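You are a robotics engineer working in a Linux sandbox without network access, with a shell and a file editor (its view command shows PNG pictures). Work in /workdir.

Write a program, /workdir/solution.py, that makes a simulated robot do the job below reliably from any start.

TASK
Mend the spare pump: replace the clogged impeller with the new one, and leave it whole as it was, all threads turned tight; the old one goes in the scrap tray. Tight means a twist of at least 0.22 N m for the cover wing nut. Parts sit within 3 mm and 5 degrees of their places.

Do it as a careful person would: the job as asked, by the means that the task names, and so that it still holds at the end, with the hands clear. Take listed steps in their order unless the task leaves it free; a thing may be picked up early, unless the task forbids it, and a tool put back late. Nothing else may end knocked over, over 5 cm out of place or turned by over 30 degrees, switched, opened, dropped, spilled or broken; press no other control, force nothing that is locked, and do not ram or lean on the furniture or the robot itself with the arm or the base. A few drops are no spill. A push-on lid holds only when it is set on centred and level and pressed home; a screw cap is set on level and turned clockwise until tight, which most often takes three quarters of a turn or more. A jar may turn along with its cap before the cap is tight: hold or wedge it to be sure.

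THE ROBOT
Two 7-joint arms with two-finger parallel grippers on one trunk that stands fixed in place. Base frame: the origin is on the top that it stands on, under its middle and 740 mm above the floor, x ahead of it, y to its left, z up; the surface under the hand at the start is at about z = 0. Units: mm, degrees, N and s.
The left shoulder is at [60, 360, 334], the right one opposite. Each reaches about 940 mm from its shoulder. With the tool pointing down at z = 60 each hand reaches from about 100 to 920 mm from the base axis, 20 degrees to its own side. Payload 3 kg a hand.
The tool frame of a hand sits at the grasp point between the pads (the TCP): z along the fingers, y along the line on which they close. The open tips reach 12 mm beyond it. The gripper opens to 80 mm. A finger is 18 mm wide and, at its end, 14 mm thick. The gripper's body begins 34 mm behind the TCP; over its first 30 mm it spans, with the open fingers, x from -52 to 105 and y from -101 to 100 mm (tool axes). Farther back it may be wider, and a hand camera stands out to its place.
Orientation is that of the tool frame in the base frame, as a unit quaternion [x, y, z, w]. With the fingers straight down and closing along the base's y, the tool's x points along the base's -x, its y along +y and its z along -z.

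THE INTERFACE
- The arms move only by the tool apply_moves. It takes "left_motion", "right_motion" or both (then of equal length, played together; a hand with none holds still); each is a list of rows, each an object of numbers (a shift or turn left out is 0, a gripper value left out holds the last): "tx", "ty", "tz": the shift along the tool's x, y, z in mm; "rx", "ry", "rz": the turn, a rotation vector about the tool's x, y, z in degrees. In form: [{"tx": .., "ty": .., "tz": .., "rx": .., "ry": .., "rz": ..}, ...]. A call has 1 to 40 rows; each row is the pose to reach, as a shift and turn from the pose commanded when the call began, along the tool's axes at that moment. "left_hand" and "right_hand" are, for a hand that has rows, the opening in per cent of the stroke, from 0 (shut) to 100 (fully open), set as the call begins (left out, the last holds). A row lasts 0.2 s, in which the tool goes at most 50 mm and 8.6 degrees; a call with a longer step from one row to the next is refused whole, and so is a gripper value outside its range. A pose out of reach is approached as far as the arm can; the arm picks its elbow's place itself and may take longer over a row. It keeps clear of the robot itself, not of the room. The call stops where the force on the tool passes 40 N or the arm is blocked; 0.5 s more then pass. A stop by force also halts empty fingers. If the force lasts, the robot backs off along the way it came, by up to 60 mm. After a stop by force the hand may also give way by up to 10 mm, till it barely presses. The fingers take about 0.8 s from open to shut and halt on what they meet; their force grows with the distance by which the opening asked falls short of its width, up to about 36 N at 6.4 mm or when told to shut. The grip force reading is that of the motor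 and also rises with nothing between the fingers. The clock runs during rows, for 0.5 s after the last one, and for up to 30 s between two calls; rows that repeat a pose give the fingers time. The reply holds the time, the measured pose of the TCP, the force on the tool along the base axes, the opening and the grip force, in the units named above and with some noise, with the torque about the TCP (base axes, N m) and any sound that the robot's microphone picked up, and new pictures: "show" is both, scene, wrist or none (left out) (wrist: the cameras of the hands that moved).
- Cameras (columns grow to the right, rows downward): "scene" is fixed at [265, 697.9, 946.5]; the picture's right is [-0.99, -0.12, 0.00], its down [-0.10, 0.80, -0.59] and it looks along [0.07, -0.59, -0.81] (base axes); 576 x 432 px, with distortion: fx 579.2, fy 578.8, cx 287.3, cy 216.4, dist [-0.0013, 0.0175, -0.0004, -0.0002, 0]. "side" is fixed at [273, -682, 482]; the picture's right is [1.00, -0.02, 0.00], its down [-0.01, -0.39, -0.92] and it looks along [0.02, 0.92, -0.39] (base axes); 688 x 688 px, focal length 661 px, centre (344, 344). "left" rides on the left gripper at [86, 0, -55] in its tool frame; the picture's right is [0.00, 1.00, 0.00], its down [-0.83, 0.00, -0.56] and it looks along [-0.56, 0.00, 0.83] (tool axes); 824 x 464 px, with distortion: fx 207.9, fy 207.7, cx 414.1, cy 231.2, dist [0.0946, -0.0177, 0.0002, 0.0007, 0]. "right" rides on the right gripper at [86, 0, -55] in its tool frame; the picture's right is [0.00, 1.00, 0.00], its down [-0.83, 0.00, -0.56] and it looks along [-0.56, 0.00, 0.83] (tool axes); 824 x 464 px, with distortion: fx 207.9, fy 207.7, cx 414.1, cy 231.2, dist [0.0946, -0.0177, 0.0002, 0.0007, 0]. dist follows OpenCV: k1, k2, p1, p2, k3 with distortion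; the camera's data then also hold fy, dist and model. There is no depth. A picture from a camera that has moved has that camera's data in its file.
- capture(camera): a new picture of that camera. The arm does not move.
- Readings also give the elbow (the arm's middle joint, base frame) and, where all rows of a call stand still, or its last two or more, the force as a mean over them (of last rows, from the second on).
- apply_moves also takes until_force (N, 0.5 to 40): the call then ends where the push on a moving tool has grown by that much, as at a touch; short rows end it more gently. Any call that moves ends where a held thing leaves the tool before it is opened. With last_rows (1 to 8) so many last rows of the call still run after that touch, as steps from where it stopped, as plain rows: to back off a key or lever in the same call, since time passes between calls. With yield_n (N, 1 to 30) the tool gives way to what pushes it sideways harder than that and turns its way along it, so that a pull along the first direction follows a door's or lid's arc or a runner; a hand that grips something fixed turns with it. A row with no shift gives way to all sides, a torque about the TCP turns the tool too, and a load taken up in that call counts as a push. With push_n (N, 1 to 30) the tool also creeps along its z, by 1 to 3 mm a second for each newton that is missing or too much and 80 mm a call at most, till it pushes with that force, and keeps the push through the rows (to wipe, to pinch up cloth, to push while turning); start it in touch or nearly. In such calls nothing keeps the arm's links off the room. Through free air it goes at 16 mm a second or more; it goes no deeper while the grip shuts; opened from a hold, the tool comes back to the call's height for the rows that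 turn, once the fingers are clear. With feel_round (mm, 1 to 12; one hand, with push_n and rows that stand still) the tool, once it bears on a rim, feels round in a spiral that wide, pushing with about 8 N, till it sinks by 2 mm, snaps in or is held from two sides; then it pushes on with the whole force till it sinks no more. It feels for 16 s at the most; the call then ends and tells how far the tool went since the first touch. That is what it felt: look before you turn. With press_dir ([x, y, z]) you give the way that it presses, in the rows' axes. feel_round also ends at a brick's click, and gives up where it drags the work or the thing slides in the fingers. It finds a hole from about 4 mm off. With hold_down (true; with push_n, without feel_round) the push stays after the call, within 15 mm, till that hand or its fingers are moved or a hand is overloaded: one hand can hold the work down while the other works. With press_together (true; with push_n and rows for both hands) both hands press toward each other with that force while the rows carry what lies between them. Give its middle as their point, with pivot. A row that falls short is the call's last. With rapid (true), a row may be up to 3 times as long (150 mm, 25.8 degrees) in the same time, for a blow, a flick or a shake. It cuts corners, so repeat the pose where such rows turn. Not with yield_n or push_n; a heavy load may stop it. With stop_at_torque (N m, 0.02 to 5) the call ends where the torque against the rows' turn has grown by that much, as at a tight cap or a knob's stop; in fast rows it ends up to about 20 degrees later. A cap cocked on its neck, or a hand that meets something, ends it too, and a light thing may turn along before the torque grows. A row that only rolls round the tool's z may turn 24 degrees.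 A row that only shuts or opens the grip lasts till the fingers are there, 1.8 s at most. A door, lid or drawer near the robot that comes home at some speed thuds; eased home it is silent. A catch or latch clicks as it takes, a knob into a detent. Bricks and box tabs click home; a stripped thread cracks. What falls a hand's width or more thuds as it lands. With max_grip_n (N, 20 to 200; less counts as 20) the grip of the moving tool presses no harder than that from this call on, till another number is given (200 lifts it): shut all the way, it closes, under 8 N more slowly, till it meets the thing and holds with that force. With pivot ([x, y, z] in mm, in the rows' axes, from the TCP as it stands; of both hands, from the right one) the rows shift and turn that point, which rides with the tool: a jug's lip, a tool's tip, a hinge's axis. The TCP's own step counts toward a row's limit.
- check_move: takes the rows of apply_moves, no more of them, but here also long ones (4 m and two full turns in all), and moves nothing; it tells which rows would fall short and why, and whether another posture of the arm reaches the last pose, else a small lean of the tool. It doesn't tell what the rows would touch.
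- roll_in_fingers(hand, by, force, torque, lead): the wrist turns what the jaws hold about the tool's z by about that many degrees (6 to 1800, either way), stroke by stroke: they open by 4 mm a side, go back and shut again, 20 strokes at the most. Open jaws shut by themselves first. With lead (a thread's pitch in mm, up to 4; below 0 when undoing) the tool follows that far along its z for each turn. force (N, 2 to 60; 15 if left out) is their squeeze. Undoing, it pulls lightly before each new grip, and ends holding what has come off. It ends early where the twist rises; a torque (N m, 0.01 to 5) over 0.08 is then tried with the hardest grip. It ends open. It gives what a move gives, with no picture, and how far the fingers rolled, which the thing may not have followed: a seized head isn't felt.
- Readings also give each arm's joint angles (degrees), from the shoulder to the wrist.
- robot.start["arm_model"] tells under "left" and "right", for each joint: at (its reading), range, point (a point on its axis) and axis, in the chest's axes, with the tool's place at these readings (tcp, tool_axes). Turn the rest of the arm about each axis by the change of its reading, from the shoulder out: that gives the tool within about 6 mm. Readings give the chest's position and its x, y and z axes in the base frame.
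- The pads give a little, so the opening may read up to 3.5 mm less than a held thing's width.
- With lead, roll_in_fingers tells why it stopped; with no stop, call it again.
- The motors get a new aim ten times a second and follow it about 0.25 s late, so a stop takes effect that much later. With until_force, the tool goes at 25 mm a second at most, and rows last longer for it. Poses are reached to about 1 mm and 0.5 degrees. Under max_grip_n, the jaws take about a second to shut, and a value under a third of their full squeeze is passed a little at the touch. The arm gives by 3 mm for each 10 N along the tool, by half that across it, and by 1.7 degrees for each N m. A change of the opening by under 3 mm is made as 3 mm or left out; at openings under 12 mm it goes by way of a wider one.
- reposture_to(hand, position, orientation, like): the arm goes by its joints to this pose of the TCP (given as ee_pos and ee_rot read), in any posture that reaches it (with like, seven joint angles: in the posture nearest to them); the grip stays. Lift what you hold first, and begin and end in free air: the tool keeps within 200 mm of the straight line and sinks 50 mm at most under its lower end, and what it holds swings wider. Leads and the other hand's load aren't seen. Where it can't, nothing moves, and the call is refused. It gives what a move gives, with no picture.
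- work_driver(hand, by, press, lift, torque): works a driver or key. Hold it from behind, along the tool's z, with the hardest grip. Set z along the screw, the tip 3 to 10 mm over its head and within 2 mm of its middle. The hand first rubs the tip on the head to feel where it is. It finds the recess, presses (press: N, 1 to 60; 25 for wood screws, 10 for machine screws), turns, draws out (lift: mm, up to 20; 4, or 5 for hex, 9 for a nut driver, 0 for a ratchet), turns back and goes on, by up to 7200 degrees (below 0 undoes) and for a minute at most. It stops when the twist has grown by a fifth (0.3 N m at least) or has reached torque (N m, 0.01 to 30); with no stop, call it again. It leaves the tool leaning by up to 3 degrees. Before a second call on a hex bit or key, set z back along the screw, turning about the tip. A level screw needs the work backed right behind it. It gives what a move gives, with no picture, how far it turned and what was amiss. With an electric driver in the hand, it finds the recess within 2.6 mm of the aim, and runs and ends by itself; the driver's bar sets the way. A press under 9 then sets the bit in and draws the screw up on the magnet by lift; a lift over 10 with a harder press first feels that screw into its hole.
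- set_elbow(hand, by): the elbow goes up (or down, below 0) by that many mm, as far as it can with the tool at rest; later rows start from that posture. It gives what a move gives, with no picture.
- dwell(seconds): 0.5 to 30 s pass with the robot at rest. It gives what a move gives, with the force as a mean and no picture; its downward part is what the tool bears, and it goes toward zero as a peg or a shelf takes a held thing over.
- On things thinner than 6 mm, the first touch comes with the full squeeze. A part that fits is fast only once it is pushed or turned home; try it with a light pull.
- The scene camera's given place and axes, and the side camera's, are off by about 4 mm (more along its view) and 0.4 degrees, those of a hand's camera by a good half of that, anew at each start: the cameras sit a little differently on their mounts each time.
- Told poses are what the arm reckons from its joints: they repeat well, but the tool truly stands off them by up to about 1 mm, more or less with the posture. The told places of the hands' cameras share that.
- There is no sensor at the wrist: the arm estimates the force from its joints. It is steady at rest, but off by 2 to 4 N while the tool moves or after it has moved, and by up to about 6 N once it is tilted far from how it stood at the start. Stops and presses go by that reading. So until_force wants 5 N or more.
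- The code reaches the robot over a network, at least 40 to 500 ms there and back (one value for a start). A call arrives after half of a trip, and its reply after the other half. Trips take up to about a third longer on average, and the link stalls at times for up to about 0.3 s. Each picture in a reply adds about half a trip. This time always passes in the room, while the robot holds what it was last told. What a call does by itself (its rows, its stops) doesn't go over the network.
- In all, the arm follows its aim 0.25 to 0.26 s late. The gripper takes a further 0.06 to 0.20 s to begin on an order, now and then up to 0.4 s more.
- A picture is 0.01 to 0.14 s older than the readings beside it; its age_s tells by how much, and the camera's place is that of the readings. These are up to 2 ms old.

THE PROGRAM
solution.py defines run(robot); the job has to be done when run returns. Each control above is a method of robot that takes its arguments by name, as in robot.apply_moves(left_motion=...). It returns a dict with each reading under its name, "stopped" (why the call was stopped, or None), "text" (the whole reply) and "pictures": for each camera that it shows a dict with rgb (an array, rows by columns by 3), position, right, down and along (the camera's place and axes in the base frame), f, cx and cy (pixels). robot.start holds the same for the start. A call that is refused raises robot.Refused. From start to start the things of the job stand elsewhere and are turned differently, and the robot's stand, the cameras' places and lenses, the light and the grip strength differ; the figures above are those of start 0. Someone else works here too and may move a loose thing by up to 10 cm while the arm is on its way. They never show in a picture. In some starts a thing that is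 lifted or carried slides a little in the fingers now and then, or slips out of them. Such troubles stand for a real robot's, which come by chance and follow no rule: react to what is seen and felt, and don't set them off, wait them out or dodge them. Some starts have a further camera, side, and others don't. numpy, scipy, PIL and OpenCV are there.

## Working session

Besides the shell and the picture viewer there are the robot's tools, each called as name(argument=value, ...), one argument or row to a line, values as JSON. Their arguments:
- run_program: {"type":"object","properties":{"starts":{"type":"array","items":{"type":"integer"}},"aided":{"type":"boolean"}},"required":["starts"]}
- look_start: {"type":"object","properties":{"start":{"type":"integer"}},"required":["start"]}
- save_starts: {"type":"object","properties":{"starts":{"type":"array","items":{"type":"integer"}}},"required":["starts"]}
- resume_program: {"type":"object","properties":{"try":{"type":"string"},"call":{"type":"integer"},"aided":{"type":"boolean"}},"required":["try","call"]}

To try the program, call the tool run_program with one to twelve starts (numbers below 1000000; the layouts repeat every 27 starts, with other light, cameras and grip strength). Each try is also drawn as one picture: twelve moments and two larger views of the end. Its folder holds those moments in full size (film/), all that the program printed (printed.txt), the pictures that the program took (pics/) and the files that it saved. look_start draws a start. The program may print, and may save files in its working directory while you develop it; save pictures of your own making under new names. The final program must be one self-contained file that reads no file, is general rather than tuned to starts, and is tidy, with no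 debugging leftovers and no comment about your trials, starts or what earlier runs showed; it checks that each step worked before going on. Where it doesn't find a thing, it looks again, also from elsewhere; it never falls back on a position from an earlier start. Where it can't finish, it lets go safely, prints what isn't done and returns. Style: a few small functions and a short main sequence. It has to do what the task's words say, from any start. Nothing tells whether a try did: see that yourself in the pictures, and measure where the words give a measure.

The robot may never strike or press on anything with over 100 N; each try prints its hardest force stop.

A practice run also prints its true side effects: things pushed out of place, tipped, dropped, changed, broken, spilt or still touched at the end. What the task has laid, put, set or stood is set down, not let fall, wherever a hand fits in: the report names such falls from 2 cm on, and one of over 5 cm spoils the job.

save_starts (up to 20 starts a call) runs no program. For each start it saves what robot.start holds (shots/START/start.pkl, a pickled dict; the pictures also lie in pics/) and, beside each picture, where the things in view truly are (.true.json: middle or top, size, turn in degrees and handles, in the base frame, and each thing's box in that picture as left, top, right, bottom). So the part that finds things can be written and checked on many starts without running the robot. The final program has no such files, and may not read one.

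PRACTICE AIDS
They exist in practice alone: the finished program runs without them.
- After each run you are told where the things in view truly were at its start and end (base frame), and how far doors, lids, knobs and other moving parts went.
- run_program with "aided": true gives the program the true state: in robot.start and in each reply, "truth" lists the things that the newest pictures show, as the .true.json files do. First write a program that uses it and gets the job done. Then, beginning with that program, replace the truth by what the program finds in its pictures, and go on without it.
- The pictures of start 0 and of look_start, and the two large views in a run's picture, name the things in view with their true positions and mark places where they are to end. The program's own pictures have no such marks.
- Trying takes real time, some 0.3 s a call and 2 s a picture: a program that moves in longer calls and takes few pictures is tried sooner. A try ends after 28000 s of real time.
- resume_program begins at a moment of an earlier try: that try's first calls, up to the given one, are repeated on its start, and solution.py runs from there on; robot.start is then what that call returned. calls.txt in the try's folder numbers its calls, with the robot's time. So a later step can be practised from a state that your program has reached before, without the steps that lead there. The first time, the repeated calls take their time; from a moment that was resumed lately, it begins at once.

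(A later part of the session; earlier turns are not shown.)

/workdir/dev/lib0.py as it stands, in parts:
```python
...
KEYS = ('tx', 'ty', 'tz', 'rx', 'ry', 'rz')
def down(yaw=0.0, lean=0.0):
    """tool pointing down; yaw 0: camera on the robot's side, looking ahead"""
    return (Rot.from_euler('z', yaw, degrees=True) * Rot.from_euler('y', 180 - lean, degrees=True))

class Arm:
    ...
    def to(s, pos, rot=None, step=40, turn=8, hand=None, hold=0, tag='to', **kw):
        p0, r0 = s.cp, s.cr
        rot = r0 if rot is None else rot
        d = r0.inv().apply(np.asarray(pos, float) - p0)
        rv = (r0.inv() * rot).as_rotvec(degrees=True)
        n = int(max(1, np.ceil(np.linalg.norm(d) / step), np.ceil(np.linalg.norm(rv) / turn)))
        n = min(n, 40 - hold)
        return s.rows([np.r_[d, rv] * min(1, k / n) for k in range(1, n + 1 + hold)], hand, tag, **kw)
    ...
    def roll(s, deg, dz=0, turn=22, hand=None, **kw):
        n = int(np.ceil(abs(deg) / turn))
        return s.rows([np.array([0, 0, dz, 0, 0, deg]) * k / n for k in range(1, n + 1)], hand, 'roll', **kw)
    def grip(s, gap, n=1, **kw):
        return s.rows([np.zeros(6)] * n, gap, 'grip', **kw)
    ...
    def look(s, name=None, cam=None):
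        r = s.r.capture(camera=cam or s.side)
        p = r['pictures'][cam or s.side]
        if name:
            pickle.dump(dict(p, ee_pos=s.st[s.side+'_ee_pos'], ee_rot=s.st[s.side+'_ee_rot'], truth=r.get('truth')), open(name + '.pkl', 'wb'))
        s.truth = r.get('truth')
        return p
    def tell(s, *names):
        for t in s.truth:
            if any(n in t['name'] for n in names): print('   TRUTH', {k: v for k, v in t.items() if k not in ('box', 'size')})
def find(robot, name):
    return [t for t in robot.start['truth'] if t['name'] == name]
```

```bash
cd /workdir; for d in $(ls -d runs/* | tail -4); do echo $d; grep -v '^to' $d/printed.txt | cut -c1-900; ls -l --time-style=full-iso $d/printed.txt; done
```

```text
runs/006_start2
at       t=5.3 p=[194.4, 81.6, 135.4] d=[-0.6 -0.4  0.4] e=[-0.1 -0.1 89.8] F=[-0.4, -2.1, 1.0] M=[0.3, -0.02, -0.03] gap=80.0 gf=0.1 q7=[49.6, 6.8, 22.8, 145.0, -5.6, 28.8, -12.6] 
chest axes: [[1.0, 0.0, 0.0], [0.0, 1.0, 0.0], [0.0, 0.0, 1.0]] [-7.6, -14.8, -1.5, 135.8, -0.5, 58.9, -8.9]
-68 1 {'stopped': None, 'text': "right hand would fall short: row 12, 13, 14, 15, 16 (row 12: the arm would meet the robot's body; short by 0.0 mm and 3.0 degrees; another posture of the arm reaches the last pose)", 'right hand would fall short': "row 12, 13, 14, 15, 16 (row 12: the arm would meet the robot's body; short by 0.0 mm and 3.0 degrees; another posture of the arm reaches the last pose)", 'truth': [{'name': 'new impeller', 'centre': [139.0, -84.0, 15.0], 'size': [72.0, 69.0, 30.0], 'yaw': -174.0, 'tilt': 0, 'foot_top_z': [0.0, 30.0]}, {'name': 'pump cover', 'centre': [195.0, 150.0, 106.0], 'size': [164.0, 112.0, 51.0], 'yaw': -90.0, 'tilt': 0, 'foot_top_z': [80.0, 131.0]}, {'name': 'shaft cap', 'centre': [195.0, 150.0, 105.0], 'size':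 [21.0, 21.0, 16.0], 'yaw': -90.0, 'tilt': 0, 'foot_top_z': [97.0, 113.0]}, {'name': 'cover wing nut', 'centre': [195.0, 218.0, 105.0], 'size': [3
-68 -1 {'stopped': None, 'text': 'every row is in reach', 'every row is in reach': '', 'truth': [{'name': 'new impeller', 'centre': [139.0, -84.0, 15.0], 'size': [72.0, 69.0, 30.0], 'yaw': -174.0, 'tilt': 0, 'foot_top_z': [0.0, 30.0]}, {'name': 'pump cover', 'centre': [195.0, 150.0, 106.0], 'size': [164.0, 112.0, 51.0], 'yaw': -90.0, 'tilt': 0, 'foot_top_z': [80.0, 131.0]}, {'name': 'shaft cap', 'centre': [195.0, 150.0, 105.0], 'size': [21.0, 21.0, 16.0], 'yaw': -90.0, 'tilt': 0, 'foot_top_z': [97.0, 113.0]}, {'name': 'cover wing nut', 'centre': [195.0, 218.0, 105.0], 'size': [39.0, 17.0, 23.0], 'yaw': -90.0, 'tilt': 0, 'foot_top_z': [94.0, 116.0]}, {'name': 'cover wing nut', 'centre': [195.0, 82.0, 105.0], 'size': [39.0, 17.0, 23.0], 'yaw': -90.0, 'tilt': 0, 'foot_top_z': [94.0, 116.0]}, {'name': 'clogged impeller', 'centre': [195.0, 150.0, 81.0], 'size': [72.0, 69.0, 30.0], 'yaw': -90.
at       t=7.2 p=[194.8, 150.5, 170.3] d=[-0.2  0.5  0.3] e=[-0.1  0.1 89.8] F=[-0.3, -2.4, 1.0] M=[0.2, -0.21, -0.18] gap=80.0 gf=0.0 q7=[51.0, 11.6, 24.1, 131.4, -7.8, 38.4, -9.0] 
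chest axes: [[1.0, 0.0, 0.0], [0.0, 1.0, 0.0], [0.0, 0.0, 1.0]] [-7.7, -14.8, -1.6, 135.8, -0.5, 58.9, -8.9]
0 1 {'stopped': None, 'text': "right hand would fall short: row 12, 13, 14, 15, 16 (row 12: the arm would meet the robot's body; short by 0.0 mm and 13.0 degrees; another posture of the arm reaches the last pose)", 'right hand would fall short': "row 12, 13, 14, 15, 16 (row 12: the arm would meet the robot's body; short by 0.0 mm and 13.0 degrees; another posture of the arm reaches the last pose)", 'truth': [{'name': 'new impeller', 'centre': [139.0, -84.0, 15.0], 'size': [72.0, 69.0, 30.0], 'yaw': -174.0, 'tilt': 0, 'foot_top_z': [0.0, 30.0]}, {'name': 'pump cover', 'centre': [195.0, 150.0, 106.0], 'size': [164.0, 112.0, 51.0], 'yaw': -90.0, 'tilt': 0, 'foot_top_z': [80.0, 131.0]}, {'name': 'shaft cap', 'centre': [195.0, 150.0, 105.0], 'size': [21.0, 21.0, 16.0], 'yaw': -90.0, 'tilt': 0, 'foot_top_z': [97.0, 113.0]}, {'name': 'cover wing nut', 'centre': [195.0, 218.0, 105.0], 'size': [3
0 -1 {'stopped': None, 'text': 'every row is in reach', 'every row is in reach': '', 'truth': [{'name': 'new impeller', 'centre': [139.0, -84.0, 15.0], 'size': [72.0, 69.0, 30.0], 'yaw': -174.0, 'tilt': 0, 'foot_top_z': [0.0, 30.0]}, {'name': 'pump cover', 'centre': [195.0, 150.0, 106.0], 'size': [164.0, 112.0, 51.0], 'yaw': -90.0, 'tilt': 0, 'foot_top_z': [80.0, 131.0]}, {'name': 'shaft cap', 'centre': [195.0, 150.0, 105.0], 'size': [21.0, 21.0, 16.0], 'yaw': -90.0, 'tilt': 0, 'foot_top_z': [97.0, 113.0]}, {'name': 'cover wing nut', 'centre': [195.0, 218.0, 105.0], 'size': [39.0, 17.0, 23.0], 'yaw': -90.0, 'tilt': 0, 'foot_top_z': [94.0, 116.0]}, {'name': 'cover wing nut', 'centre': [195.0, 82.0, 105.0], 'size': [39.0, 17.0, 23.0], 'yaw': -90.0, 'tilt': 0, 'foot_top_z': [94.0, 116.0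]}, {'name': 'clogged impeller', 'centre': [195.0, 150.0, 81.0], 'size': [72.0, 69.0, 30.0], 'yaw': -90.0,
at       t=9.9 p=[194.5, 217.3, 135.0] d=[-0.5 -0.7  0. ] e=[-0.1 -0.1 89.8] F=[-0.2, -0.5, 1.1] M=[0.11, -0.01, -0.05] gap=80.0 gf=0.0 q7=[57.2, 24.9, 20.0, 117.9, -13.3, 39.2, -4.0] 
chest axes: [[1.0, 0.0, 0.0], [0.0, 1.0, 0.0], [0.0, 0.0, 1.0]] [-7.6, -14.8, -1.6, 135.8, -0.5, 59.0, -8.9]
68 1 {'stopped': None, 'text': "right hand would fall short: row 2, 3, 4, 5, 6, 7, 8, 9, 10, 11, 12, 13, 14, 15, 16 (row 2: the arm would meet the robot's body; short by 0.0 mm and 7.0 degrees; no clear posture reaches the last pose from here; it does with the tool turned by [13.0, 8.0, 0.0] degrees about the base axes)", 'right hand would fall short': "row 2, 3, 4, 5, 6, 7, 8, 9, 10, 11, 12, 13, 14, 15, 16 (row 2: the arm would meet the robot's body; short by 0.0 mm and 7.0 degrees; no clear posture reaches the last pose from here; it does with the tool turned by [13.0, 8.0, 0.0] degrees about the base axes)", 'truth': [{'name': 'new impeller', 'centre': [139.0, -84.0, 15.0], 'size': [72.0, 69.0, 30.0], 'yaw': -174.0, 'tilt': 0, 'foot_top_z': [0.0, 30.0]}, {'name': 'pump cover', 'centre': [195.0, 150.0, 106.0], 'size': [164.0, 112.0, 51.0], 'yaw': -90.0, 'tilt': 0, 'foot_top_z': [80.0, 
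68 -1 {'stopped': None, 'text': "right hand would fall short: row 8, 9, 10, 11, 12, 13, 14, 15, 16 (row 8: the arm would meet the robot's body; short by 0.0 mm and 10.0 degrees; another posture of the arm reaches the last pose)", 'right hand would fall short': "row 8, 9, 10, 11, 12, 13, 14, 15, 16 (row 8: the arm would meet the robot's body; short by 0.0 mm and 10.0 degrees; another posture of the arm reaches the last pose)", 'truth': [{'name': 'new impeller', 'centre': [139.0, -84.0, 15.0], 'size': [72.0, 69.0, 30.0], 'yaw': -174.0, 'tilt': 0, 'foot_top_z': [0.0, 30.0]}, {'name': 'pump cover', 'centre': [195.0, 150.0, 106.0], 'size': [164.0, 112.0, 51.0], 'yaw': -90.0, 'tilt': 0, 'foot_top_z': [80.0, 131.0]}, {'name': 'shaft cap', 'centre': [195.0, 150.0, 105.0], 'size': [21.0, 21.0, 16.0], 'yaw': -90.0, 'tilt': 0, 'foot_top_z': [97.0, 113.0]}, {'name': 'cover wing nut', 'centre': [195.
14.788948059082031 10.8
-rw-r--r-- 1 agent agent 13781 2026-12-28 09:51:08.976744445 +0000 runs/006_start2/printed.txt
runs/006_start25
at       t=6.0 p=[295.1, -132.3, 134.7] d=[ 0.1 -0.3 -0.3] e=[  0.2   0.  -90. ] F=[0.1, 0.9, -1.0] M=[-0.15, 0.07, -0.01] gap=80.0 gf=0.1 q7=[47.8, 17.9, 16.4, 128.2, -9.1, 34.8, -19.1] 
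chest axes: [[1.0, 0.0, 0.0], [0.0, 1.0, 0.0], [0.0, 0.0, 1.0]] [-21.6, -33.1, -2.2, 138.3, -1.2, 74.9, -23.1]
-68 1 {'stopped': None, 'text': 'left hand would fall short: row 16 (row 16: joint 7 at its end (1 is at the shoulder); short by 0.0 mm and 11.0 degrees; another posture of the arm reaches the last pose)', 'left hand would fall short': 'row 16 (row 16: joint 7 at its end (1 is at the shoulder); short by 0.0 mm and 11.0 degrees; another posture of the arm reaches the last pose)', 'truth': [{'name': 'new impeller', 'centre': [239.0, -28.0, 15.0], 'size': [72.0, 69.0, 30.0], 'yaw': -1.0, 'tilt': 0, 'foot_top_z': [0.0, 30.0]}, {'name': 'pump cover', 'centre': [295.0, -200.0, 106.0], 'size': [164.0, 112.0, 51.0], 'yaw': -90.0, 'tilt': 0, 'foot_top_z': [80.0, 131.0]}, {'name': 'shaft cap', 'centre': [295.0, -200.0, 105.0], 'size': [21.0, 21.0, 16.0], 'yaw': -90.0, 'tilt': 0, 'foot_top_z': [97.0, 113.0]}, {'name': 'cover wing nut', 'centre': [295.0, -132.0, 105.0], 'size': [39.0, 17.0, 23.0], '
-68 -1 {'stopped': None, 'text': "left hand would fall short: row 13, 14, 15, 16 (row 13: the arm would meet the robot's body; short by 0.0 mm and 13.0 degrees; another posture of the arm reaches the last pose)", 'left hand would fall short': "row 13, 14, 15, 16 (row 13: the arm would meet the robot's body; short by 0.0 mm and 13.0 degrees; another posture of the arm reaches the last pose)", 'truth': [{'name': 'new impeller', 'centre': [239.0, -28.0, 15.0], 'size': [72.0, 69.0, 30.0], 'yaw': -1.0, 'tilt': 0, 'foot_top_z': [0.0, 30.0]}, {'name': 'pump cover', 'centre': [295.0, -200.0, 106.0], 'size': [164.0, 112.0, 51.0], 'yaw': -90.0, 'tilt': 0, 'foot_top_z': [80.0, 131.0]}, {'name': 'shaft cap', 'centre': [295.0, -200.0, 105.0], 'size': [21.0, 21.0, 16.0], 'yaw': -90.0, 'tilt':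 0, 'foot_top_z': [97.0, 113.0]}, {'name': 'cover wing nut', 'centre': [295.0, -132.0, 105.0], 'size': [39.0, 1
at       t=9.1 p=[294.5, -200.7, 170.1] d=[-0.5 -0.7  0.1] e=[  0.1   0.2 -90. ] F=[-0.6, 1.2, -1.1] M=[-0.19, -0.05, 0.07] gap=80.0 gf=0.1 q7=[52.3, 22.7, 15.7, 114.0, -8.9, 44.5, -16.7] 
chest axes: [[1.0, 0.0, 0.0], [0.0, 1.0, 0.0], [0.0, 0.0, 1.0]] [-21.6, -33.1, -2.2, 138.3, -1.3, 74.9, -23.1]
0 1 {'stopped': None, 'text': 'left hand would fall short: row 16 (row 16: joint 2, 7 at its end (1 is at the shoulder); short by 2.0 mm and 12.0 degrees; another posture of the arm reaches the last pose)', 'left hand would fall short': 'row 16 (row 16: joint 2, 7 at its end (1 is at the shoulder); short by 2.0 mm and 12.0 degrees; another posture of the arm reaches the last pose)', 'truth': [{'name': 'new impeller', 'centre': [239.0, -28.0, 15.0], 'size': [72.0, 69.0, 30.0], 'yaw': -1.0, 'tilt': 0, 'foot_top_z': [0.0, 30.0]}, {'name': 'pump cover', 'centre': [295.0, -200.0, 106.0], 'size': [164.0, 112.0, 51.0], 'yaw': -90.0, 'tilt': 0, 'foot_top_z': [80.0, 131.0]}, {'name': 'shaft cap', 'centre': [295.0, -200.0, 105.0], 'size': [21.0, 21.0, 16.0], 'yaw': -90.0, 'tilt': 0, 'foot_top_z': [97.0, 113.0]}, {'name': 'cover wing nut', 'centre': [295.0, -132.0, 105.0], 'size': [39.0, 17.0, 23.0
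0 -1 {'stopped': None, 'text': 'left hand would fall short: row 12, 13, 14, 15, 16 (row 12: the arm would meet the other arm; short by 0.0 mm and 11.0 degrees; another posture of the arm reaches the last pose)', 'left hand would fall short': 'row 12, 13, 14, 15, 16 (row 12: the arm would meet the other arm; short by 0.0 mm and 11.0 degrees; another posture of the arm reaches the last pose)', 'truth': [{'name': 'new impeller', 'centre': [239.0, -28.0, 15.0], 'size': [72.0, 69.0, 30.0], 'yaw': -1.0, 'tilt': 0, 'foot_top_z': [0.0, 30.0]}, {'name': 'pump cover', 'centre': [295.0, -200.0, 106.0], 'size': [164.0, 112.0, 51.0], 'yaw': -90.0, 'tilt': 0, 'foot_top_z': [80.0, 131.0]}, {'name': 'shaft cap', 'centre': [295.0, -200.0, 105.0], 'size': [21.0, 21.0, 16.0], 'yaw': -90.0, 'tilt': 0, 'foot_top_z': [97.0, 113.0]}, {'name': 'cover wing nut', 'centre': [295.0, -132.0, 105.0], 'size': [39.0, 1
at       t=13.4 p=[294.5, -268.8, 135.7] d=[-0.5 -0.8  0.7] e=[  0.2   0.  -90. ] F=[-0.9, 0.4, -0.6] M=[-0.16, -0.2, -0.09] gap=80.0 gf=0.0 q7=[56.4, 35.7, 14.9, 98.7, -12.1, 47.1, -13.1] 
chest axes: [[1.0, 0.0, 0.0], [0.0, 1.0, 0.0], [0.0, 0.0, 1.0]] [-21.6, -33.1, -2.2, 138.2, -1.2, 74.9, -23.1]
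68 1 {'stopped': None, 'text': 'left hand would fall short: row 16 (row 16: joint 7 at its end (1 is at the shoulder); short by 0.0 mm and 16.0 degrees; another posture of the arm reaches the last pose)', 'left hand would fall short': 'row 16 (row 16: joint 7 at its end (1 is at the shoulder); short by 0.0 mm and 16.0 degrees; another posture of the arm reaches the last pose)', 'truth': [{'name': 'new impeller', 'centre': [239.0, -28.0, 15.0], 'size': [72.0, 69.0, 30.0], 'yaw': -1.0, 'tilt': 0, 'foot_top_z': [0.0, 30.0]}, {'name': 'pump cover', 'centre': [295.0, -200.0, 106.0], 'size': [164.0, 112.0, 51.0], 'yaw': -90.0, 'tilt': 0, 'foot_top_z': [80.0, 131.0]}, {'name': 'shaft cap', 'centre': [295.0, -200.0, 105.0], 'size': [21.0, 21.0, 16.0], 'yaw': -90.0, 'tilt': 0, 'foot_top_z': [97.0, 113.0]}, {'name': 'cover wing nut', 'centre': [295.0, -132.0, 105.0], 'size': [39.0, 17.0, 23.0], 'y
68 -1 {'stopped': None, 'text': 'left hand would fall short: row 10, 11, 12, 13, 14, 15, 16 (row 10: the arm would meet the other arm; short by 0.0 mm and 4.0 degrees; another posture of the arm reaches the last pose)', 'left hand would fall short': 'row 10, 11, 12, 13, 14, 15, 16 (row 10: the arm would meet the other arm; short by 0.0 mm and 4.0 degrees; another posture of the arm reaches the last pose)', 'truth': [{'name': 'new impeller', 'centre': [239.0, -28.0, 15.0], 'size': [72.0, 69.0, 30.0], 'yaw': -1.0, 'tilt': 0, 'foot_top_z': [0.0, 30.0]}, {'name': 'pump cover', 'centre': [295.0, -200.0, 106.0], 'size': [164.0, 112.0, 51.0], 'yaw': -90.0, 'tilt': 0, 'foot_top_z': [80.0, 131.0]}, {'name': 'shaft cap', 'centre': [295.0, -200.0, 105.0], 'size': [21.0, 21.0, 16.0], 'yaw': -90.0, 'tilt': 0, 'foot_top_z': [97.0, 113.0]}, {'name': 'cover wing nut', 'centre': [295.0, -132.0, 105.0], '
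16.099185705184937 15.4
-rw-r--r-- 1 agent agent 12815 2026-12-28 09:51:09.831460438 +0000 runs/006_start25/printed.txt
runs/006_start4
at       t=5.5 p=[244.4, 132.4, 134.9] d=[-0.6  0.4 -0.1] e=[ 0.1 -0.1 89.8] F=[-1.2, 1.1, 1.3] M=[0.0, -0.25, 0.13] gap=80.1 gf=0.0 q7=[48.9, 15.5, 20.0, 132.3, -9.3, 33.3, -13.9] 
chest axes: [[1.0, 0.0, 0.0], [0.0, 1.0, 0.0], [0.0, 0.0, 1.0]] [-19.6, -28.1, -2.3, 135.3, -1.2, 72.8, -21.2]
-68 1 {'stopped': None, 'text': "right hand would fall short: row 12, 13, 14, 15, 16 (row 12: the arm would meet the robot's body; short by 0.0 mm and 3.0 degrees; another posture of the arm reaches the last pose)", 'right hand would fall short': "row 12, 13, 14, 15, 16 (row 12: the arm would meet the robot's body; short by 0.0 mm and 3.0 degrees; another posture of the arm reaches the last pose)", 'truth': [{'name': 'new impeller', 'centre': [218.0, 48.0, 15.0], 'size': [72.0, 69.0, 30.0], 'yaw': -136.0, 'tilt': 0, 'foot_top_z': [0.0, 30.0]}, {'name': 'pump cover', 'centre': [245.0, 200.0, 106.0], 'size': [164.0, 112.0, 51.0], 'yaw': -90.0, 'tilt': 0, 'foot_top_z': [80.0, 131.0]}, {'name': 'shaft cap', 'centre': [245.0, 200.0, 105.0], 'size': [21.0, 21.0, 16.0], 'yaw': -90.0, 'tilt': 0, 'foot_top_z': [97.0, 113.0]}, {'name': 'cover wing nut', 'centre': [245.0, 268.0, 105.0], 'size': [39
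-68 -1 {'stopped': None, 'text': 'right hand would fall short: row 16 (row 16: joint 7 at its end (1 is at the shoulder); short by 0.0 mm and 5.0 degrees; another posture of the arm reaches the last pose)', 'right hand would fall short': 'row 16 (row 16: joint 7 at its end (1 is at the shoulder); short by 0.0 mm and 5.0 degrees; another posture of the arm reaches the last pose)', 'truth': [{'name': 'new impeller', 'centre': [218.0, 48.0, 15.0], 'size': [72.0, 69.0, 30.0], 'yaw': -136.0, 'tilt': 0, 'foot_top_z': [0.0, 30.0]}, {'name': 'pump cover', 'centre': [245.0, 200.0, 106.0], 'size': [164.0, 112.0, 51.0], 'yaw': -90.0, 'tilt': 0, 'foot_top_z': [80.0, 131.0]}, {'name': 'shaft cap', 'centre': [245.0, 200.0, 105.0], 'size': [21.0, 21.0, 16.0], 'yaw': -90.0, 'tilt': 0, 'foot_top_z': [97.0, 113.0]}, {'name': 'cover wing nut', 'centre': [245.0, 268.0, 105.0], 'size': [39.0, 17.0, 23.0], 'y
at       t=7.5 p=[244.7, 200.2, 169.5] d=[-0.3  0.2 -0.5] e=[ 0.2  0.1 89.8] F=[-1.8, 0.8, 0.1] M=[-0.02, -0.46, -0.16] gap=80.1 gf=0.1 q7=[51.3, 20.7, 21.0, 118.1, -10.5, 43.1, -11.0] 
chest axes: [[1.0, 0.0, 0.0], [0.0, 1.0, 0.0], [0.0, 0.0, 1.0]] [-19.6, -28.1, -2.3, 135.3, -1.2, 72.8, -21.2]
0 1 {'stopped': None, 'text': 'right hand would fall short: row 11, 12, 13, 14, 15, 16 (row 11: the arm would meet the other arm; short by 0.0 mm and 16.0 degrees; another posture of the arm reaches the last pose)', 'right hand would fall short': 'row 11, 12, 13, 14, 15, 16 (row 11: the arm would meet the other arm; short by 0.0 mm and 16.0 degrees; another posture of the arm reaches the last pose)', 'truth': [{'name': 'new impeller', 'centre': [218.0, 48.0, 15.0], 'size': [72.0, 69.0, 30.0], 'yaw': -136.0, 'tilt': 0, 'foot_top_z': [0.0, 30.0]}, {'name': 'pump cover', 'centre': [245.0, 200.0, 106.0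], 'size': [164.0, 112.0, 51.0], 'yaw': -90.0, 'tilt': 0, 'foot_top_z': [80.0, 131.0]}, {'name': 'shaft cap', 'centre': [245.0, 200.0, 105.0], 'size': [21.0, 21.0, 16.0], 'yaw': -90.0, 'tilt': 0, 'foot_top_z': [97.0, 113.0]}, {'name': 'cover wing nut', 'centre': [245.0, 268.0, 105.0], 'size': [
0 -1 {'stopped': None, 'text': 'right hand would fall short: row 16 (row 16: joint 7 at its end (1 is at the shoulder); short by 0.0 mm and 6.0 degrees; another posture of the arm reaches the last pose)', 'right hand would fall short': 'row 16 (row 16: joint 7 at its end (1 is at the shoulder); short by 0.0 mm and 6.0 degrees; another posture of the arm reaches the last pose)', 'truth': [{'name': 'new impeller', 'centre': [218.0, 48.0, 15.0], 'size': [72.0, 69.0, 30.0], 'yaw': -136.0, 'tilt': 0, 'foot_top_z': [0.0, 30.0]}, {'name': 'pump cover', 'centre': [245.0, 200.0, 106.0], 'size': [164.0, 112.0, 51.0], 'yaw': -90.0, 'tilt': 0, 'foot_top_z': [80.0, 131.0]}, {'name': 'shaft cap', 'centre': [245.0, 200.0, 105.0], 'size': [21.0, 21.0, 16.0], 'yaw': -90.0, 'tilt': 0, 'foot_top_z': [97.0, 113.0]}, {'name': 'cover wing nut', 'centre': [245.0, 268.0, 105.0], 'size': [39.0, 17.0, 23.0], 'yaw
at       t=10.9 p=[244.9, 268.1, 134.7] d=[-0.1  0.1 -0.3] e=[ 0.2 -0.1 89.8] F=[-0.4, -0.1, 2.0] M=[0.08, -0.1, 0.13] gap=80.1 gf=0.1 q7=[47.8, 36.1, 28.7, 102.4, -22.4, 47.1, -2.5] 
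chest axes: [[1.0, 0.0, 0.0], [0.0, 1.0, 0.0], [0.0, 0.0, 1.0]] [-19.6, -28.1, -2.3, 135.3, -1.2, 72.8, -21.3]
68 1 {'stopped': None, 'text': 'right hand would fall short: row 9, 10, 11, 12, 13, 14, 15, 16 (row 9: the arm would meet the other arm; short by 0.0 mm and 10.0 degrees; another posture of the arm reaches the last pose)', 'right hand would fall short': 'row 9, 10, 11, 12, 13, 14, 15, 16 (row 9: the arm would meet the other arm; short by 0.0 mm and 10.0 degrees; another posture of the arm reaches the last pose)', 'truth': [{'name': 'new impeller', 'centre': [218.0, 48.0, 15.0], 'size': [72.0, 69.0, 30.0], 'yaw': -136.0, 'tilt': 0, 'foot_top_z': [0.0, 30.0]}, {'name': 'pump cover', 'centre': [245.0, 200.0, 106.0], 'size': [164.0, 112.0, 51.0], 'yaw': -90.0, 'tilt': 0, 'foot_top_z': [80.0, 131.0]}, {'name': 'shaft cap', 'centre': [245.0, 200.0, 105.0], 'size': [21.0, 21.0, 16.0], 'yaw': -90.0, 'tilt': 0, 'foot_top_z': [97.0, 113.0]}, {'name': 'cover wing nut', 'centre': [245.0, 268.0, 105.
68 -1 {'stopped': None, 'text': 'right hand would fall short: row 16 (row 16: joint 7 at its end (1 is at the shoulder); short by 0.0 mm and 9.0 degrees; no clear posture reaches the last pose from here; it does with the tool turned by [-4.0, 14.0, 0.0] degrees about the base axes)', 'right hand would fall short': 'row 16 (row 16: joint 7 at its end (1 is at the shoulder); short by 0.0 mm and 9.0 degrees; no clear posture reaches the last pose from here; it does with the tool turned by [-4.0, 14.0, 0.0] degrees about the base axes)', 'truth': [{'name': 'new impeller', 'centre': [218.0, 48.0, 15.0], 'size': [72.0, 69.0, 30.0], 'yaw': -136.0, 'tilt': 0, 'foot_top_z': [0.0, 30.0]}, {'name': 'pump cover', 'centre': [245.0, 200.0, 106.0], 'size': [164.0, 112.0, 51.0], 'yaw': -90.0, 'tilt':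 0, 'foot_top_z': [80.0, 131.0]}, {'name': 'shaft cap', 'centre': [245.0, 200.0, 105.0], 'size': [21.0, 2
13.88549542427063 12.0
-rw-r--r-- 1 agent agent 13425 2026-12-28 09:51:06.416967544 +0000 runs/006_start4/printed.txt
runs/006_start7
at       t=5.4 p=[194.6, 132.3, 135.2] d=[-0.4  0.3  0.2] e=[ 0.1 -0.1 90.2] F=[-0.1, 0.1, 0.2] M=[0.12, -0.14, -0.09] gap=80.0 gf=0.0 q7=[48.5, 14.0, 25.3, 135.3, -10.8, 32.4, -7.9] 
chest axes: [[1.0, 0.0, 0.0], [0.0, 1.0, 0.0], [0.0, 0.0, 1.0]] [-27.7, -30.8, -0.2, 137.5, -0.1, 73.3, -27.9]
-68 1 {'stopped': None, 'text': "right hand would fall short: row 12, 13, 14, 15, 16 (row 12: the arm would meet the robot's body; short by 0.0 mm and 9.0 degrees; another posture of the arm reaches the last pose)", 'right hand would fall short': "row 12, 13, 14, 15, 16 (row 12: the arm would meet the robot's body; short by 0.0 mm and 9.0 degrees; another posture of the arm reaches the last pose)", 'truth': [{'name': 'new impeller', 'centre': [119.0, -11.0, 15.0], 'size': [72.0, 69.0, 30.0], 'yaw': -34.0, 'tilt': 0, 'foot_top_z': [0.0, 30.0]}, {'name': 'pump cover', 'centre': [195.0, 200.0, 106.0], 'size': [164.0, 112.0, 51.0], 'yaw': -90.0, 'tilt': 0, 'foot_top_z': [80.0, 131.0]}, {'name': 'cover wing nut', 'centre': [195.0, 268.0, 105.0], 'size': [39.0, 17.0, 23.0], 'yaw': -90.0, 'tilt': 0, 'foot_top_z': [94.0, 116.0]}, {'name': 'cover wing nut', 'centre': [195.0, 132.0, 105.0], 'size'
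-68 -1 {'stopped': None, 'text': 'every row is in reach', 'every row is in reach': '', 'truth': [{'name': 'new impeller', 'centre': [119.0, -11.0, 15.0], 'size': [72.0, 69.0, 30.0], 'yaw': -34.0, 'tilt': 0, 'foot_top_z': [0.0, 30.0]}, {'name': 'pump cover', 'centre': [195.0, 200.0, 106.0], 'size': [164.0, 112.0, 51.0], 'yaw': -90.0, 'tilt': 0, 'foot_top_z': [80.0, 131.0]}, {'name': 'cover wing nut', 'centre': [195.0, 268.0, 105.0], 'size': [39.0, 17.0, 23.0], 'yaw': -90.0, 'tilt': 0, 'foot_top_z': [94.0, 116.0]}, {'name': 'cover wing nut', 'centre': [195.0, 132.0, 105.0], 'size': [39.0, 17.0, 23.0], 'yaw': -90.0, 'tilt': 0, 'foot_top_z': [94.0, 116.0]}, {'name': 'scrap', 'top': [272.0, 9.0, 4.0], 'size': [144.0, 114.0], 'yaw': -96.0}, {'name': 'spare pump body', 'centre': [208.0, 200.0, 53.0], 'size': [160.0, 177.0, 106.0], 'yaw': -90.0, 'tilt': 0, 'foot_top_z': [0.0, 106.0]}, {'name': '
at       t=7.2 p=[195.2, 199.8, 169.9] d=[ 0.2 -0.2 -0.1] e=[ 0.2  0.1 90.2] F=[0.5, -1.0, -0.3] M=[0.08, -0.08, -0.03] gap=80.0 gf=0.0 q7=[50.8, 19.2, 26.1, 121.2, -12.2, 42.2, -5.4] 
chest axes: [[1.0, 0.0, 0.0], [0.0, 1.0, 0.0], [0.0, 0.0, 1.0]] [-27.7, -30.7, -0.2, 137.5, -0.2, 73.3, -27.9]
0 1 {'stopped': None, 'text': 'right hand would fall short: row 10, 11, 12, 13, 14, 15, 16 (row 10: the arm would meet the other arm; short by 0.0 mm and 5.0 degrees; another posture of the arm reaches the last pose)', 'right hand would fall short': 'row 10, 11, 12, 13, 14, 15, 16 (row 10: the arm would meet the other arm; short by 0.0 mm and 5.0 degrees; another posture of the arm reaches the last pose)', 'truth': [{'name': 'new impeller', 'centre': [119.0, -11.0, 15.0], 'size': [72.0, 69.0, 30.0], 'yaw': -34.0, 'tilt': 0, 'foot_top_z': [0.0, 30.0]}, {'name': 'pump cover', 'centre': [195.0, 200.0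, 106.0], 'size': [164.0, 112.0, 51.0], 'yaw': -90.0, 'tilt': 0, 'foot_top_z': [80.0, 131.0]}, {'name': 'cover wing nut', 'centre': [195.0, 268.0, 105.0], 'size': [39.0, 17.0, 23.0], 'yaw': -90.0, 'tilt': 0, 'foot_top_z': [94.0, 116.0]}, {'name': 'cover wing nut', 'centre': [195.0, 132.0, 105.0]
0 -1 {'stopped': None, 'text': 'every row is in reach', 'every row is in reach': '', 'truth': [{'name': 'new impeller', 'centre': [119.0, -11.0, 15.0], 'size': [72.0, 69.0, 30.0], 'yaw': -34.0, 'tilt': 0, 'foot_top_z': [0.0, 30.0]}, {'name': 'pump cover', 'centre': [195.0, 200.0, 106.0], 'size': [164.0, 112.0, 51.0], 'yaw': -90.0, 'tilt': 0, 'foot_top_z': [80.0, 131.0]}, {'name': 'cover wing nut', 'centre': [195.0, 268.0, 105.0], 'size': [39.0, 17.0, 23.0], 'yaw': -90.0, 'tilt': 0, 'foot_top_z': [94.0, 116.0]}, {'name': 'cover wing nut', 'centre': [195.0, 132.0, 105.0], 'size': [39.0, 17.0, 23.0], 'yaw': -90.0, 'tilt': 0, 'foot_top_z': [94.0, 116.0]}, {'name': 'scrap', 'top': [272.0, 9.0, 4.0], 'size': [144.0, 114.0], 'yaw': -96.0}, {'name': 'spare pump body', 'centre': [208.0, 200.0, 53.0], 'size': [160.0, 177.0, 106.0], 'yaw': -90.0, 'tilt': 0, 'foot_top_z': [0.0, 106.0]}, {'name': 'sc
       ['right hand out of reach, approached as far as the arm can: row 2 (row 2: the arm would meet the other arm; short by 34.0 mm and 0.0 degrees)']
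at       t=9.8 p=[194.6, 233.8, 134.8] d=[ -0.4 -34.2  -0.2] e=[ 0.1 -0.1 90.2] F=[-0.3, -2.3, -1.6] M=[0.27, -0.15, 0.06] gap=80.0 gf=0.0 q7=[54.1, 27.9, 24.0, 114.1, -16.5, 41.2, -2.1] 
chest axes: [[1.0, 0.0, 0.0], [0.0, 1.0, 0.0], [0.0, 0.0, 1.0]] [-27.7, -30.7, -0.2, 137.5, -0.2, 73.3, -27.9]
68 1 {'stopped': None, 'text': "right hand would fall short: row 1, 2, 3, 4, 5, 6, 7, 8, 9, 10, 11, 12, 13, 14, 15, 16 (row 1: the arm would meet the robot's body; short by 5.0 mm and 3.0 degrees; no clear posture reaches the last pose from here; it does with the tool turned by [13.0, 8.0, 0.0] degrees about the base axes)", 'right hand would fall short': "row 1, 2, 3, 4, 5, 6, 7, 8, 9, 10, 11, 12, 13, 14, 15, 16 (row 1: the arm would meet the robot's body; short by 5.0 mm and 3.0 degrees; no clear posture reaches the last pose from here; it does with the tool turned by [13.0, 8.0, 0.0] degrees about the base axes)", 'truth': [{'name': 'new impeller', 'centre': [119.0, -11.0, 15.0], 'size': [72.0, 69.0, 30.0], 'yaw': -34.0, 'tilt': 0, 'foot_top_z': [0.0, 30.0]}, {'name': 'pump cover', 'centre': [195.0, 200.0, 106.0], 'size': [164.0, 112.0, 51.0], 'yaw': -90.0, 'tilt': 0, 'foot_top_z': [8
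68 -1 {'stopped': None, 'text': "right hand would fall short: row 8, 9, 10, 11, 12, 13, 14, 15, 16 (row 8: the arm would meet the robot's body; short by 0.0 mm and 17.0 degrees; another posture of the arm reaches the last pose)", 'right hand would fall short': "row 8, 9, 10, 11, 12, 13, 14, 15, 16 (row 8: the arm would meet the robot's body; short by 0.0 mm and 17.0 degrees; another posture of the arm reaches the last pose)", 'truth': [{'name': 'new impeller', 'centre': [119.0, -11.0, 15.0], 'size': [72.0, 69.0, 30.0], 'yaw': -34.0, 'tilt': 0, 'foot_top_z': [0.0, 30.0]}, {'name': 'pump cover', 'centre': [195.0, 200.0, 106.0], 'size': [164.0, 112.0, 51.0], 'yaw': -90.0, 'tilt': 0, 'foot_top_z': [80.0, 131.0]}, {'name': 'cover wing nut', 'centre': [195.0, 268.0, 105.0], 'size': [39.0, 17.0, 23.0], 'yaw': -90.0, 'tilt': 0, 'foot_top_z': [94.0, 116.0]}, {'name': 'cover wing nut', 'centre': [
16.110116720199585 10.6
-rw-r--r-- 1 agent agent 12536 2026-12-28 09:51:10.065780244 +0000 runs/006_start7/printed.txt
```

```bash
cd /workdir; cat >> dev/lib0.py <<'E'
def fk(robot, side, q, start=None):
    st = start or robot.start
    m = st['arm_model'][side]
    p, R = np.array(m['tcp'], float), Rot.from_matrix(np.array(m['tool_axes']).T)
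    for k in range(6, -1, -1):
        T = Rot.from_rotvec(np.array(m['axis'][k]) * (q[k] - m['at'][k]), degrees=True)
        p, R = T.apply(p - m['point'][k]) + m['point'][k], T * R
    return p + st['chest position'], R
import re
def chk(a, poses):
    rows = [dict(zip(KEYS, map(float, np.r_[a.cr.inv().apply(np.array(p) - a.cp), (a.cr.inv() * R).as_rotvec(degrees=True)]))) for p, R in poses]
    t = a.r.check_move(**{a.side + '_motion': rows})['text']
    if 'every row' in t: return 'ok'
    m = re.search(r'\(row (\d+): (.*?); short by ([\d.]+) mm and ([\d.]+)', t)
    why = m.group(2); why = 'B' if 'body' in why else 'O' if 'other' in why else 'J' if 'joint' in why else why
    return f'{why}{m.group(1)}:{float(m.group(3)):.0f}/{float(m.group(4)):.0f}'
E
cat > dev/e4.py <<'E'
def run(robot):
    c = np.array(find(robot, 'pump cover')[0]['centre'])
    a = Arm(robot, 'right'); b = Arm(robot, 'left')
    a.to([300, 50, 300], down(90))
    a.to([260, 200, 170], down(140))
    nut = np.array([c[0], c[1] + 68, 0]); u = np.array([60, 360, 0]) - nut; u = u / np.linalg.norm(u)
    for q in ([-60, 0, 0, 110, 0, 70, 0], [-100, 0, 0, 110, 0, 70, 0], [-146, 0, 0, 110, 0, 70, 0], [-146, 30, 0, 80, 0, 70, 0], [-120, 30, 0, 80, 0, 70, 0], [34, 0, 120, 110, 0, 70, 0], [0, 0, 90, 110, 0, 70, 0]):
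        p, R = fk(robot, 'left', q)
        try:
            b.st = robot.reposture_to(hand='left', position=list(map(float, p)), orientation=list(map(float, R.as_quat())), like=q)
        except robot.Refused as e:
            print(q, p, e); continue
        print(q, p.round(), b.st['left_joint angles'])
        for z in (110, 150):
            print(z, [(yaw, chk(a, [(a.cp, down(yaw)), (nut + [0, 0, z] + 40 * u, down(yaw))])) for yaw in range(80, 221, 15)])
E
cat dev/lib0.py dev/e4.py > solution.py
```

```text
(no output)
```

run_program(
  starts=[7],
  aided=true,
)

```text
start 7: the program ran to its end; ended at 22 s after 109 calls; force stops 0; side effects: none; picture: runs/007_start7/film.png
truly, at the start (base frame, mm): new impeller middle [119.0, -11.0, 15.0], turned -34.0 degrees; pump cover middle [195.0, 200.0, 106.0], turned -90.0 degrees; cover wing nut middle [195.0, 268.0, 105.0], turned -90.0 degrees; cover wing nut middle [195.0, 132.0, 105.0], turned -90.0 degrees; scrap top [272.0, 9.0, 4.0], turned -96.0 degrees; pump leaflet middle [557.0, 267.0, 133.0], turned -79.0 degrees
truly, at the end (base frame, mm): new impeller middle [119.0, -11.0, 15.0], turned -34.0 degrees; pump cover middle [195.0, 200.0, 106.0], turned -90.0 degrees; cover wing nut middle [195.0, 268.0, 105.0], turned -90.0 degrees; cover wing nut middle [195.0, 132.0, 105.0], turned -90.0 degrees; scrap top [272.0, 9.0, 4.0], turned -96.0 degrees; spare pump body middle [208.0, 200.0, 53.0], turned -90.0 degrees; scrap tray middle [272.0, 9.0, 14.0], turned -96.0 degrees; pump leaflet middle [557.0, 267.0, 133.0], turned -79.0 degrees; penlight middle [140.0, -160.0, 11.0], turned 1.0 degrees; grease tub middle [-20.0, -120.0, 35.0], turned -86.0 degrees
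2, -1.7] M=[0.32, -0.01, -0.01] gap=80.0 gf=0.1 q7=-61.1 
[-60, 0, 0, 110, 0, 70, 0] [340. 845. 389.] [-54.5, 0.0, -5.3, 110.0, 0.1, 70.0, -0.2]
110 [(80, 'O2:81/0'), (95, 'O2:81/0'), (110, 'O2:81/0'), (125, 'O2:81/0'), (140, 'O2:81/0'), (155, 'O2:81/0'), (170, 'O2:79/0'), (185, 'O2:79/0'), (200, 'O2:79/0'), (215, 'O2:79/0')]
150 [(80, 'O2:74/0'), (95, 'O2:74/0'), (110, 'O2:74/0'), (125, 'O2:74/0'), (140, 'O2:74/0'), (155, 'O2:74/0'), (170, 'O2:74/0'), (185, 'O2:74/0'), (200, 'O2:82/0'), (215, 'O2:86/0')]
[-100, 0, 0, 110, 0, 70, 0] [-37. 911. 389.] [-71.9, -0.2, -28.0, 110.2, -0.1, 69.9, -0.2]
110 [(80, 'O2:72/0'), (95, 'O2:72/0'), (110, 'O2:72/0'), (125, 'O2:72/0'), (140, 'O2:72/0'), (155, 'O2:72/0'), (170, 'O2:72/0'), (185, 'O2:72/0'), (200, 'O2:72/0'), (215, 'O2:72/0')]
150 [(80, 'O2:67/0'), (95, 'O2:67/0'), (110, 'O2:67/0'), (125, 'O2:66/0'), (140, 'O2:66/0'), (155, 'O2:66/0'), (170, 'O2:66/0'), (185, 'O2:67/0'), (200, 'O2:77/0'), (215, 'O2:74/0')]
[-146, 0, 0, 110, 0, 70, 0] [-404.  673.  389.] [-92.4, -0.2, -53.4, 110.2, -0.2, 69.9, 0.2]
110 [(80, 'O2:49/0'), (95, 'O2:49/0'), (110, 'O2:49/0'), (125, 'O2:49/0'), (140, 'O2:49/0'), (155, 'O2:49/0'), (170, 'O2:49/0'), (185, 'O2:49/0'), (200, 'O2:49/0'), (215, 'O2:49/0')]
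150 [(80, 'O2:45/0'), (95, 'O2:45/0'), (110, 'O2:45/0'), (125, 'O2:45/0'), (140, 'O2:46/0'), (155, 'O2:46/0'), (170, 'O2:46/0'), (185, 'O2:48/0'), (200, 'O2:46/0'), (215, 'O2:46/0')]
[-146, 30, 0, 80, 0, 70, 0] [-526.  755.  306.] [-143.3, 30.1, -3.5, 79.9, 2.0, 70.1, -0.8]
110 [(80, 'O2:50/0'), (95, 'O2:35/0'), (110, 'B2:20/0'), (125, 'O2:11/0'), (140, 'O2:8/0'), (155, 'ok'), (170, 'O2:9/0'), (185, 'B2:23/0'), (200, 'B2:40/0'), (215, 'O2:49/0')]
150 [(80, 'O2:48/0'), (95, 'O2:32/0'), (110, 'O2:11/0'), (125, 'ok'), (140, 'ok'), (155, 'ok'), (170, 'ok'), (185, 'B2:15/0'), (200, 'B2:28/0'), (215, 'O2:42/0')]
[-120, 30, 0, 80, 0, 70, 0] [-293.  972.  306.] [-118.2, 30.1, -2.2, 79.9, 1.2, 70.0, -0.6]
110 [(80, 'O2:46/0'), (95, 'B2:35/0'), (110, 'B2:20/0'), (125, 'O2:6/0'), (140, 'ok'), (155, 'ok'), (170, 'O2:9/0'), (185, 'B2:23/0'), (200, 'B2:40/0'), (215, 'O2:49/0')]
150 [(80, 'O2:38/0'), (95, 'B2:24/0'), (110, 'O2:11/0'), (125, 'ok'), (140, 'ok'), (155, 'ok'), (170, 'ok'), (185, 'B2:15/0'), (200, 'B2:28/0'), (215, 'O2:39/0')]
[34, 0, 120, 110, 0, 70, 0] [-442.69230286  114.87431026  389.28141287] it found no way there; nothing moved
[0, 0, 90, 110, 0, 70, 0] [  60.1732347  -199.41031682  389.28328331] it found no way there; nothing moved
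```

```bash
cd /workdir; cat $(ls -d runs/* | tail -1)/printed.txt | tr -d "'"
```

```text
to       t=3.0 p=[299.5, 50.0, 300.1] d=[-0.5  0.   0.1] e=[-0.3  0.  90. ] F=[1.4, 0.5, -2.6] M=[-0.1, 0.11, 0.02] gap=80.0 gf=0.0 q7=-33.2 
to       t=5.7 p=[260.7, 199.1, 169.8] d=[ 0.7 -0.9 -0.2] e=[-0.0e+00  1.0e-01  1.4e+02] F=[-0.6, -2.2, -1.7] M=[0.32, -0.01, -0.01] gap=80.0 gf=0.1 q7=-61.1 
[-60, 0, 0, 110, 0, 70, 0] [340. 845. 389.] [-54.5, 0.0, -5.3, 110.0, 0.1, 70.0, -0.2]
110 [(80, O2:81/0), (95, O2:81/0), (110, O2:81/0), (125, O2:81/0), (140, O2:81/0), (155, O2:81/0), (170, O2:79/0), (185, O2:79/0), (200, O2:79/0), (215, O2:79/0)]
150 [(80, O2:74/0), (95, O2:74/0), (110, O2:74/0), (125, O2:74/0), (140, O2:74/0), (155, O2:74/0), (170, O2:74/0), (185, O2:74/0), (200, O2:82/0), (215, O2:86/0)]
[-100, 0, 0, 110, 0, 70, 0] [-37. 911. 389.] [-71.9, -0.2, -28.0, 110.2, -0.1, 69.9, -0.2]
110 [(80, O2:72/0), (95, O2:72/0), (110, O2:72/0), (125, O2:72/0), (140, O2:72/0), (155, O2:72/0), (170, O2:72/0), (185, O2:72/0), (200, O2:72/0), (215, O2:72/0)]
150 [(80, O2:67/0), (95, O2:67/0), (110, O2:67/0), (125, O2:66/0), (140, O2:66/0), (155, O2:66/0), (170, O2:66/0), (185, O2:67/0), (200, O2:77/0), (215, O2:74/0)]
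[-146, 0, 0, 110, 0, 70, 0] [-404.  673.  389.] [-92.4, -0.2, -53.4, 110.2, -0.2, 69.9, 0.2]
110 [(80, O2:49/0), (95, O2:49/0), (110, O2:49/0), (125, O2:49/0), (140, O2:49/0), (155, O2:49/0), (170, O2:49/0), (185, O2:49/0), (200, O2:49/0), (215, O2:49/0)]
150 [(80, O2:45/0), (95, O2:45/0), (110, O2:45/0), (125, O2:45/0), (140, O2:46/0), (155, O2:46/0), (170, O2:46/0), (185, O2:48/0), (200, O2:46/0), (215, O2:46/0)]
[-146, 30, 0, 80, 0, 70, 0] [-526.  755.  306.] [-143.3, 30.1, -3.5, 79.9, 2.0, 70.1, -0.8]
110 [(80, O2:50/0), (95, O2:35/0), (110, B2:20/0), (125, O2:11/0), (140, O2:8/0), (155, ok), (170, O2:9/0), (185, B2:23/0), (200, B2:40/0), (215, O2:49/0)]
150 [(80, O2:48/0), (95, O2:32/0), (110, O2:11/0), (125, ok), (140, ok), (155, ok), (170, ok), (185, B2:15/0), (200, B2:28/0), (215, O2:42/0)]
[-120, 30, 0, 80, 0, 70, 0] [-293.  972.  306.] [-118.2, 30.1, -2.2, 79.9, 1.2, 70.0, -0.6]
110 [(80, O2:46/0), (95, B2:35/0), (110, B2:20/0), (125, O2:6/0), (140, ok), (155, ok), (170, O2:9/0), (185, B2:23/0), (200, B2:40/0), (215, O2:49/0)]
150 [(80, O2:38/0), (95, B2:24/0), (110, O2:11/0), (125, ok), (140, ok), (155, ok), (170, ok), (185, B2:15/0), (200, B2:28/0), (215, O2:39/0)]
[34, 0, 120, 110, 0, 70, 0] [-442.69230286  114.87431026  389.28141287] it found no way there; nothing moved
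[0, 0, 90, 110, 0, 70, 0] [  60.1732347  -199.41031682  389.28328331] it found no way there; nothing moved
```

```bash
cd /workdir; cat >> dev/lib0.py <<'E'
def orbit(ang, d, a=9., b=14.):
    """tool-plane place of the shut fingers' middle (axes: ahead, left of a tool at yaw 0) when they lie at bearing ang"""
    c, s = np.cos(np.radians(ang)), np.sin(np.radians(ang))
    lo, hi = 0., 60.
    for _ in range(30):
        r = (lo + hi) / 2
        if np.hypot(max(abs(r * c) - a, 0), max(abs(r * s) - b, 0)) < d: lo = r
        else: hi = r
    return np.array([r * c, r * s, 0])
def crank(a, centre, ang0, deg, z0, d=10, step=30, **kw):
    """circle from bearing ang0 (base frame) by deg (ccw +)"""
    yaw = a.yaw; Rz = Rot.from_euler('z', yaw, degrees=True)
    n = int(np.ceil(abs(deg) / step)); rows = []
    for k in range(1, n + 1):
        p = np.r_[centre[:2], z0 + deg * k / n / 360 * 1.25] + Rz.apply(orbit(ang0 + deg * k / n - yaw, d))
        rows.append(np.r_[a.cr.inv().apply(p - a.cp), 0, 0, 0])
    return a.rows(rows, tag='crank', **kw)
def at_orbit(a, centre, ang, z, d=10):
    return np.r_[centre[:2], z] + Rot.from_euler('z', a.yaw, degrees=True).apply(orbit(ang - a.yaw, d))
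E
cat > dev/e5.py <<'E'
def run(robot):
    t0 = time.time()
    a = Arm(robot, 'right'); n = np.array([245, 82, 0.])
    a.to([300, 50, 300], down(45))
    a.to([245, 82, 140], down(90), hand=40)
    a.to([245, 82, 108], step=12, hold=1)
    a.grip(0)
    for i in range(6): a.roll(-7.5, turn=4)
    a.roll(-45, dz=-.2)
    a.look('n00'); a.tell('nut')
    a.grip(40)
    a.to([245, 82, 135])
    w = [t for t in a.truth if 'nut' in t['name'] and t['centre'][1] < 100][0]['yaw']
    a.to([245, 82, 135], down(90), hand=0)
    ang = w + 90; z = 118.
    a.to(at_orbit(a, n, ang, 135))
    a.to(at_orbit(a, n, ang, z), step=10)
    a.look('n01')
    for i in range(9):
        crank(a, n, ang, 360, z); z += 1.25
        a.look(f'n1{i}'); a.tell('nut')
    print(time.time() - t0)
E
cat dev/lib0.py dev/e5.py > solution.py
```

```text
(no output)
```

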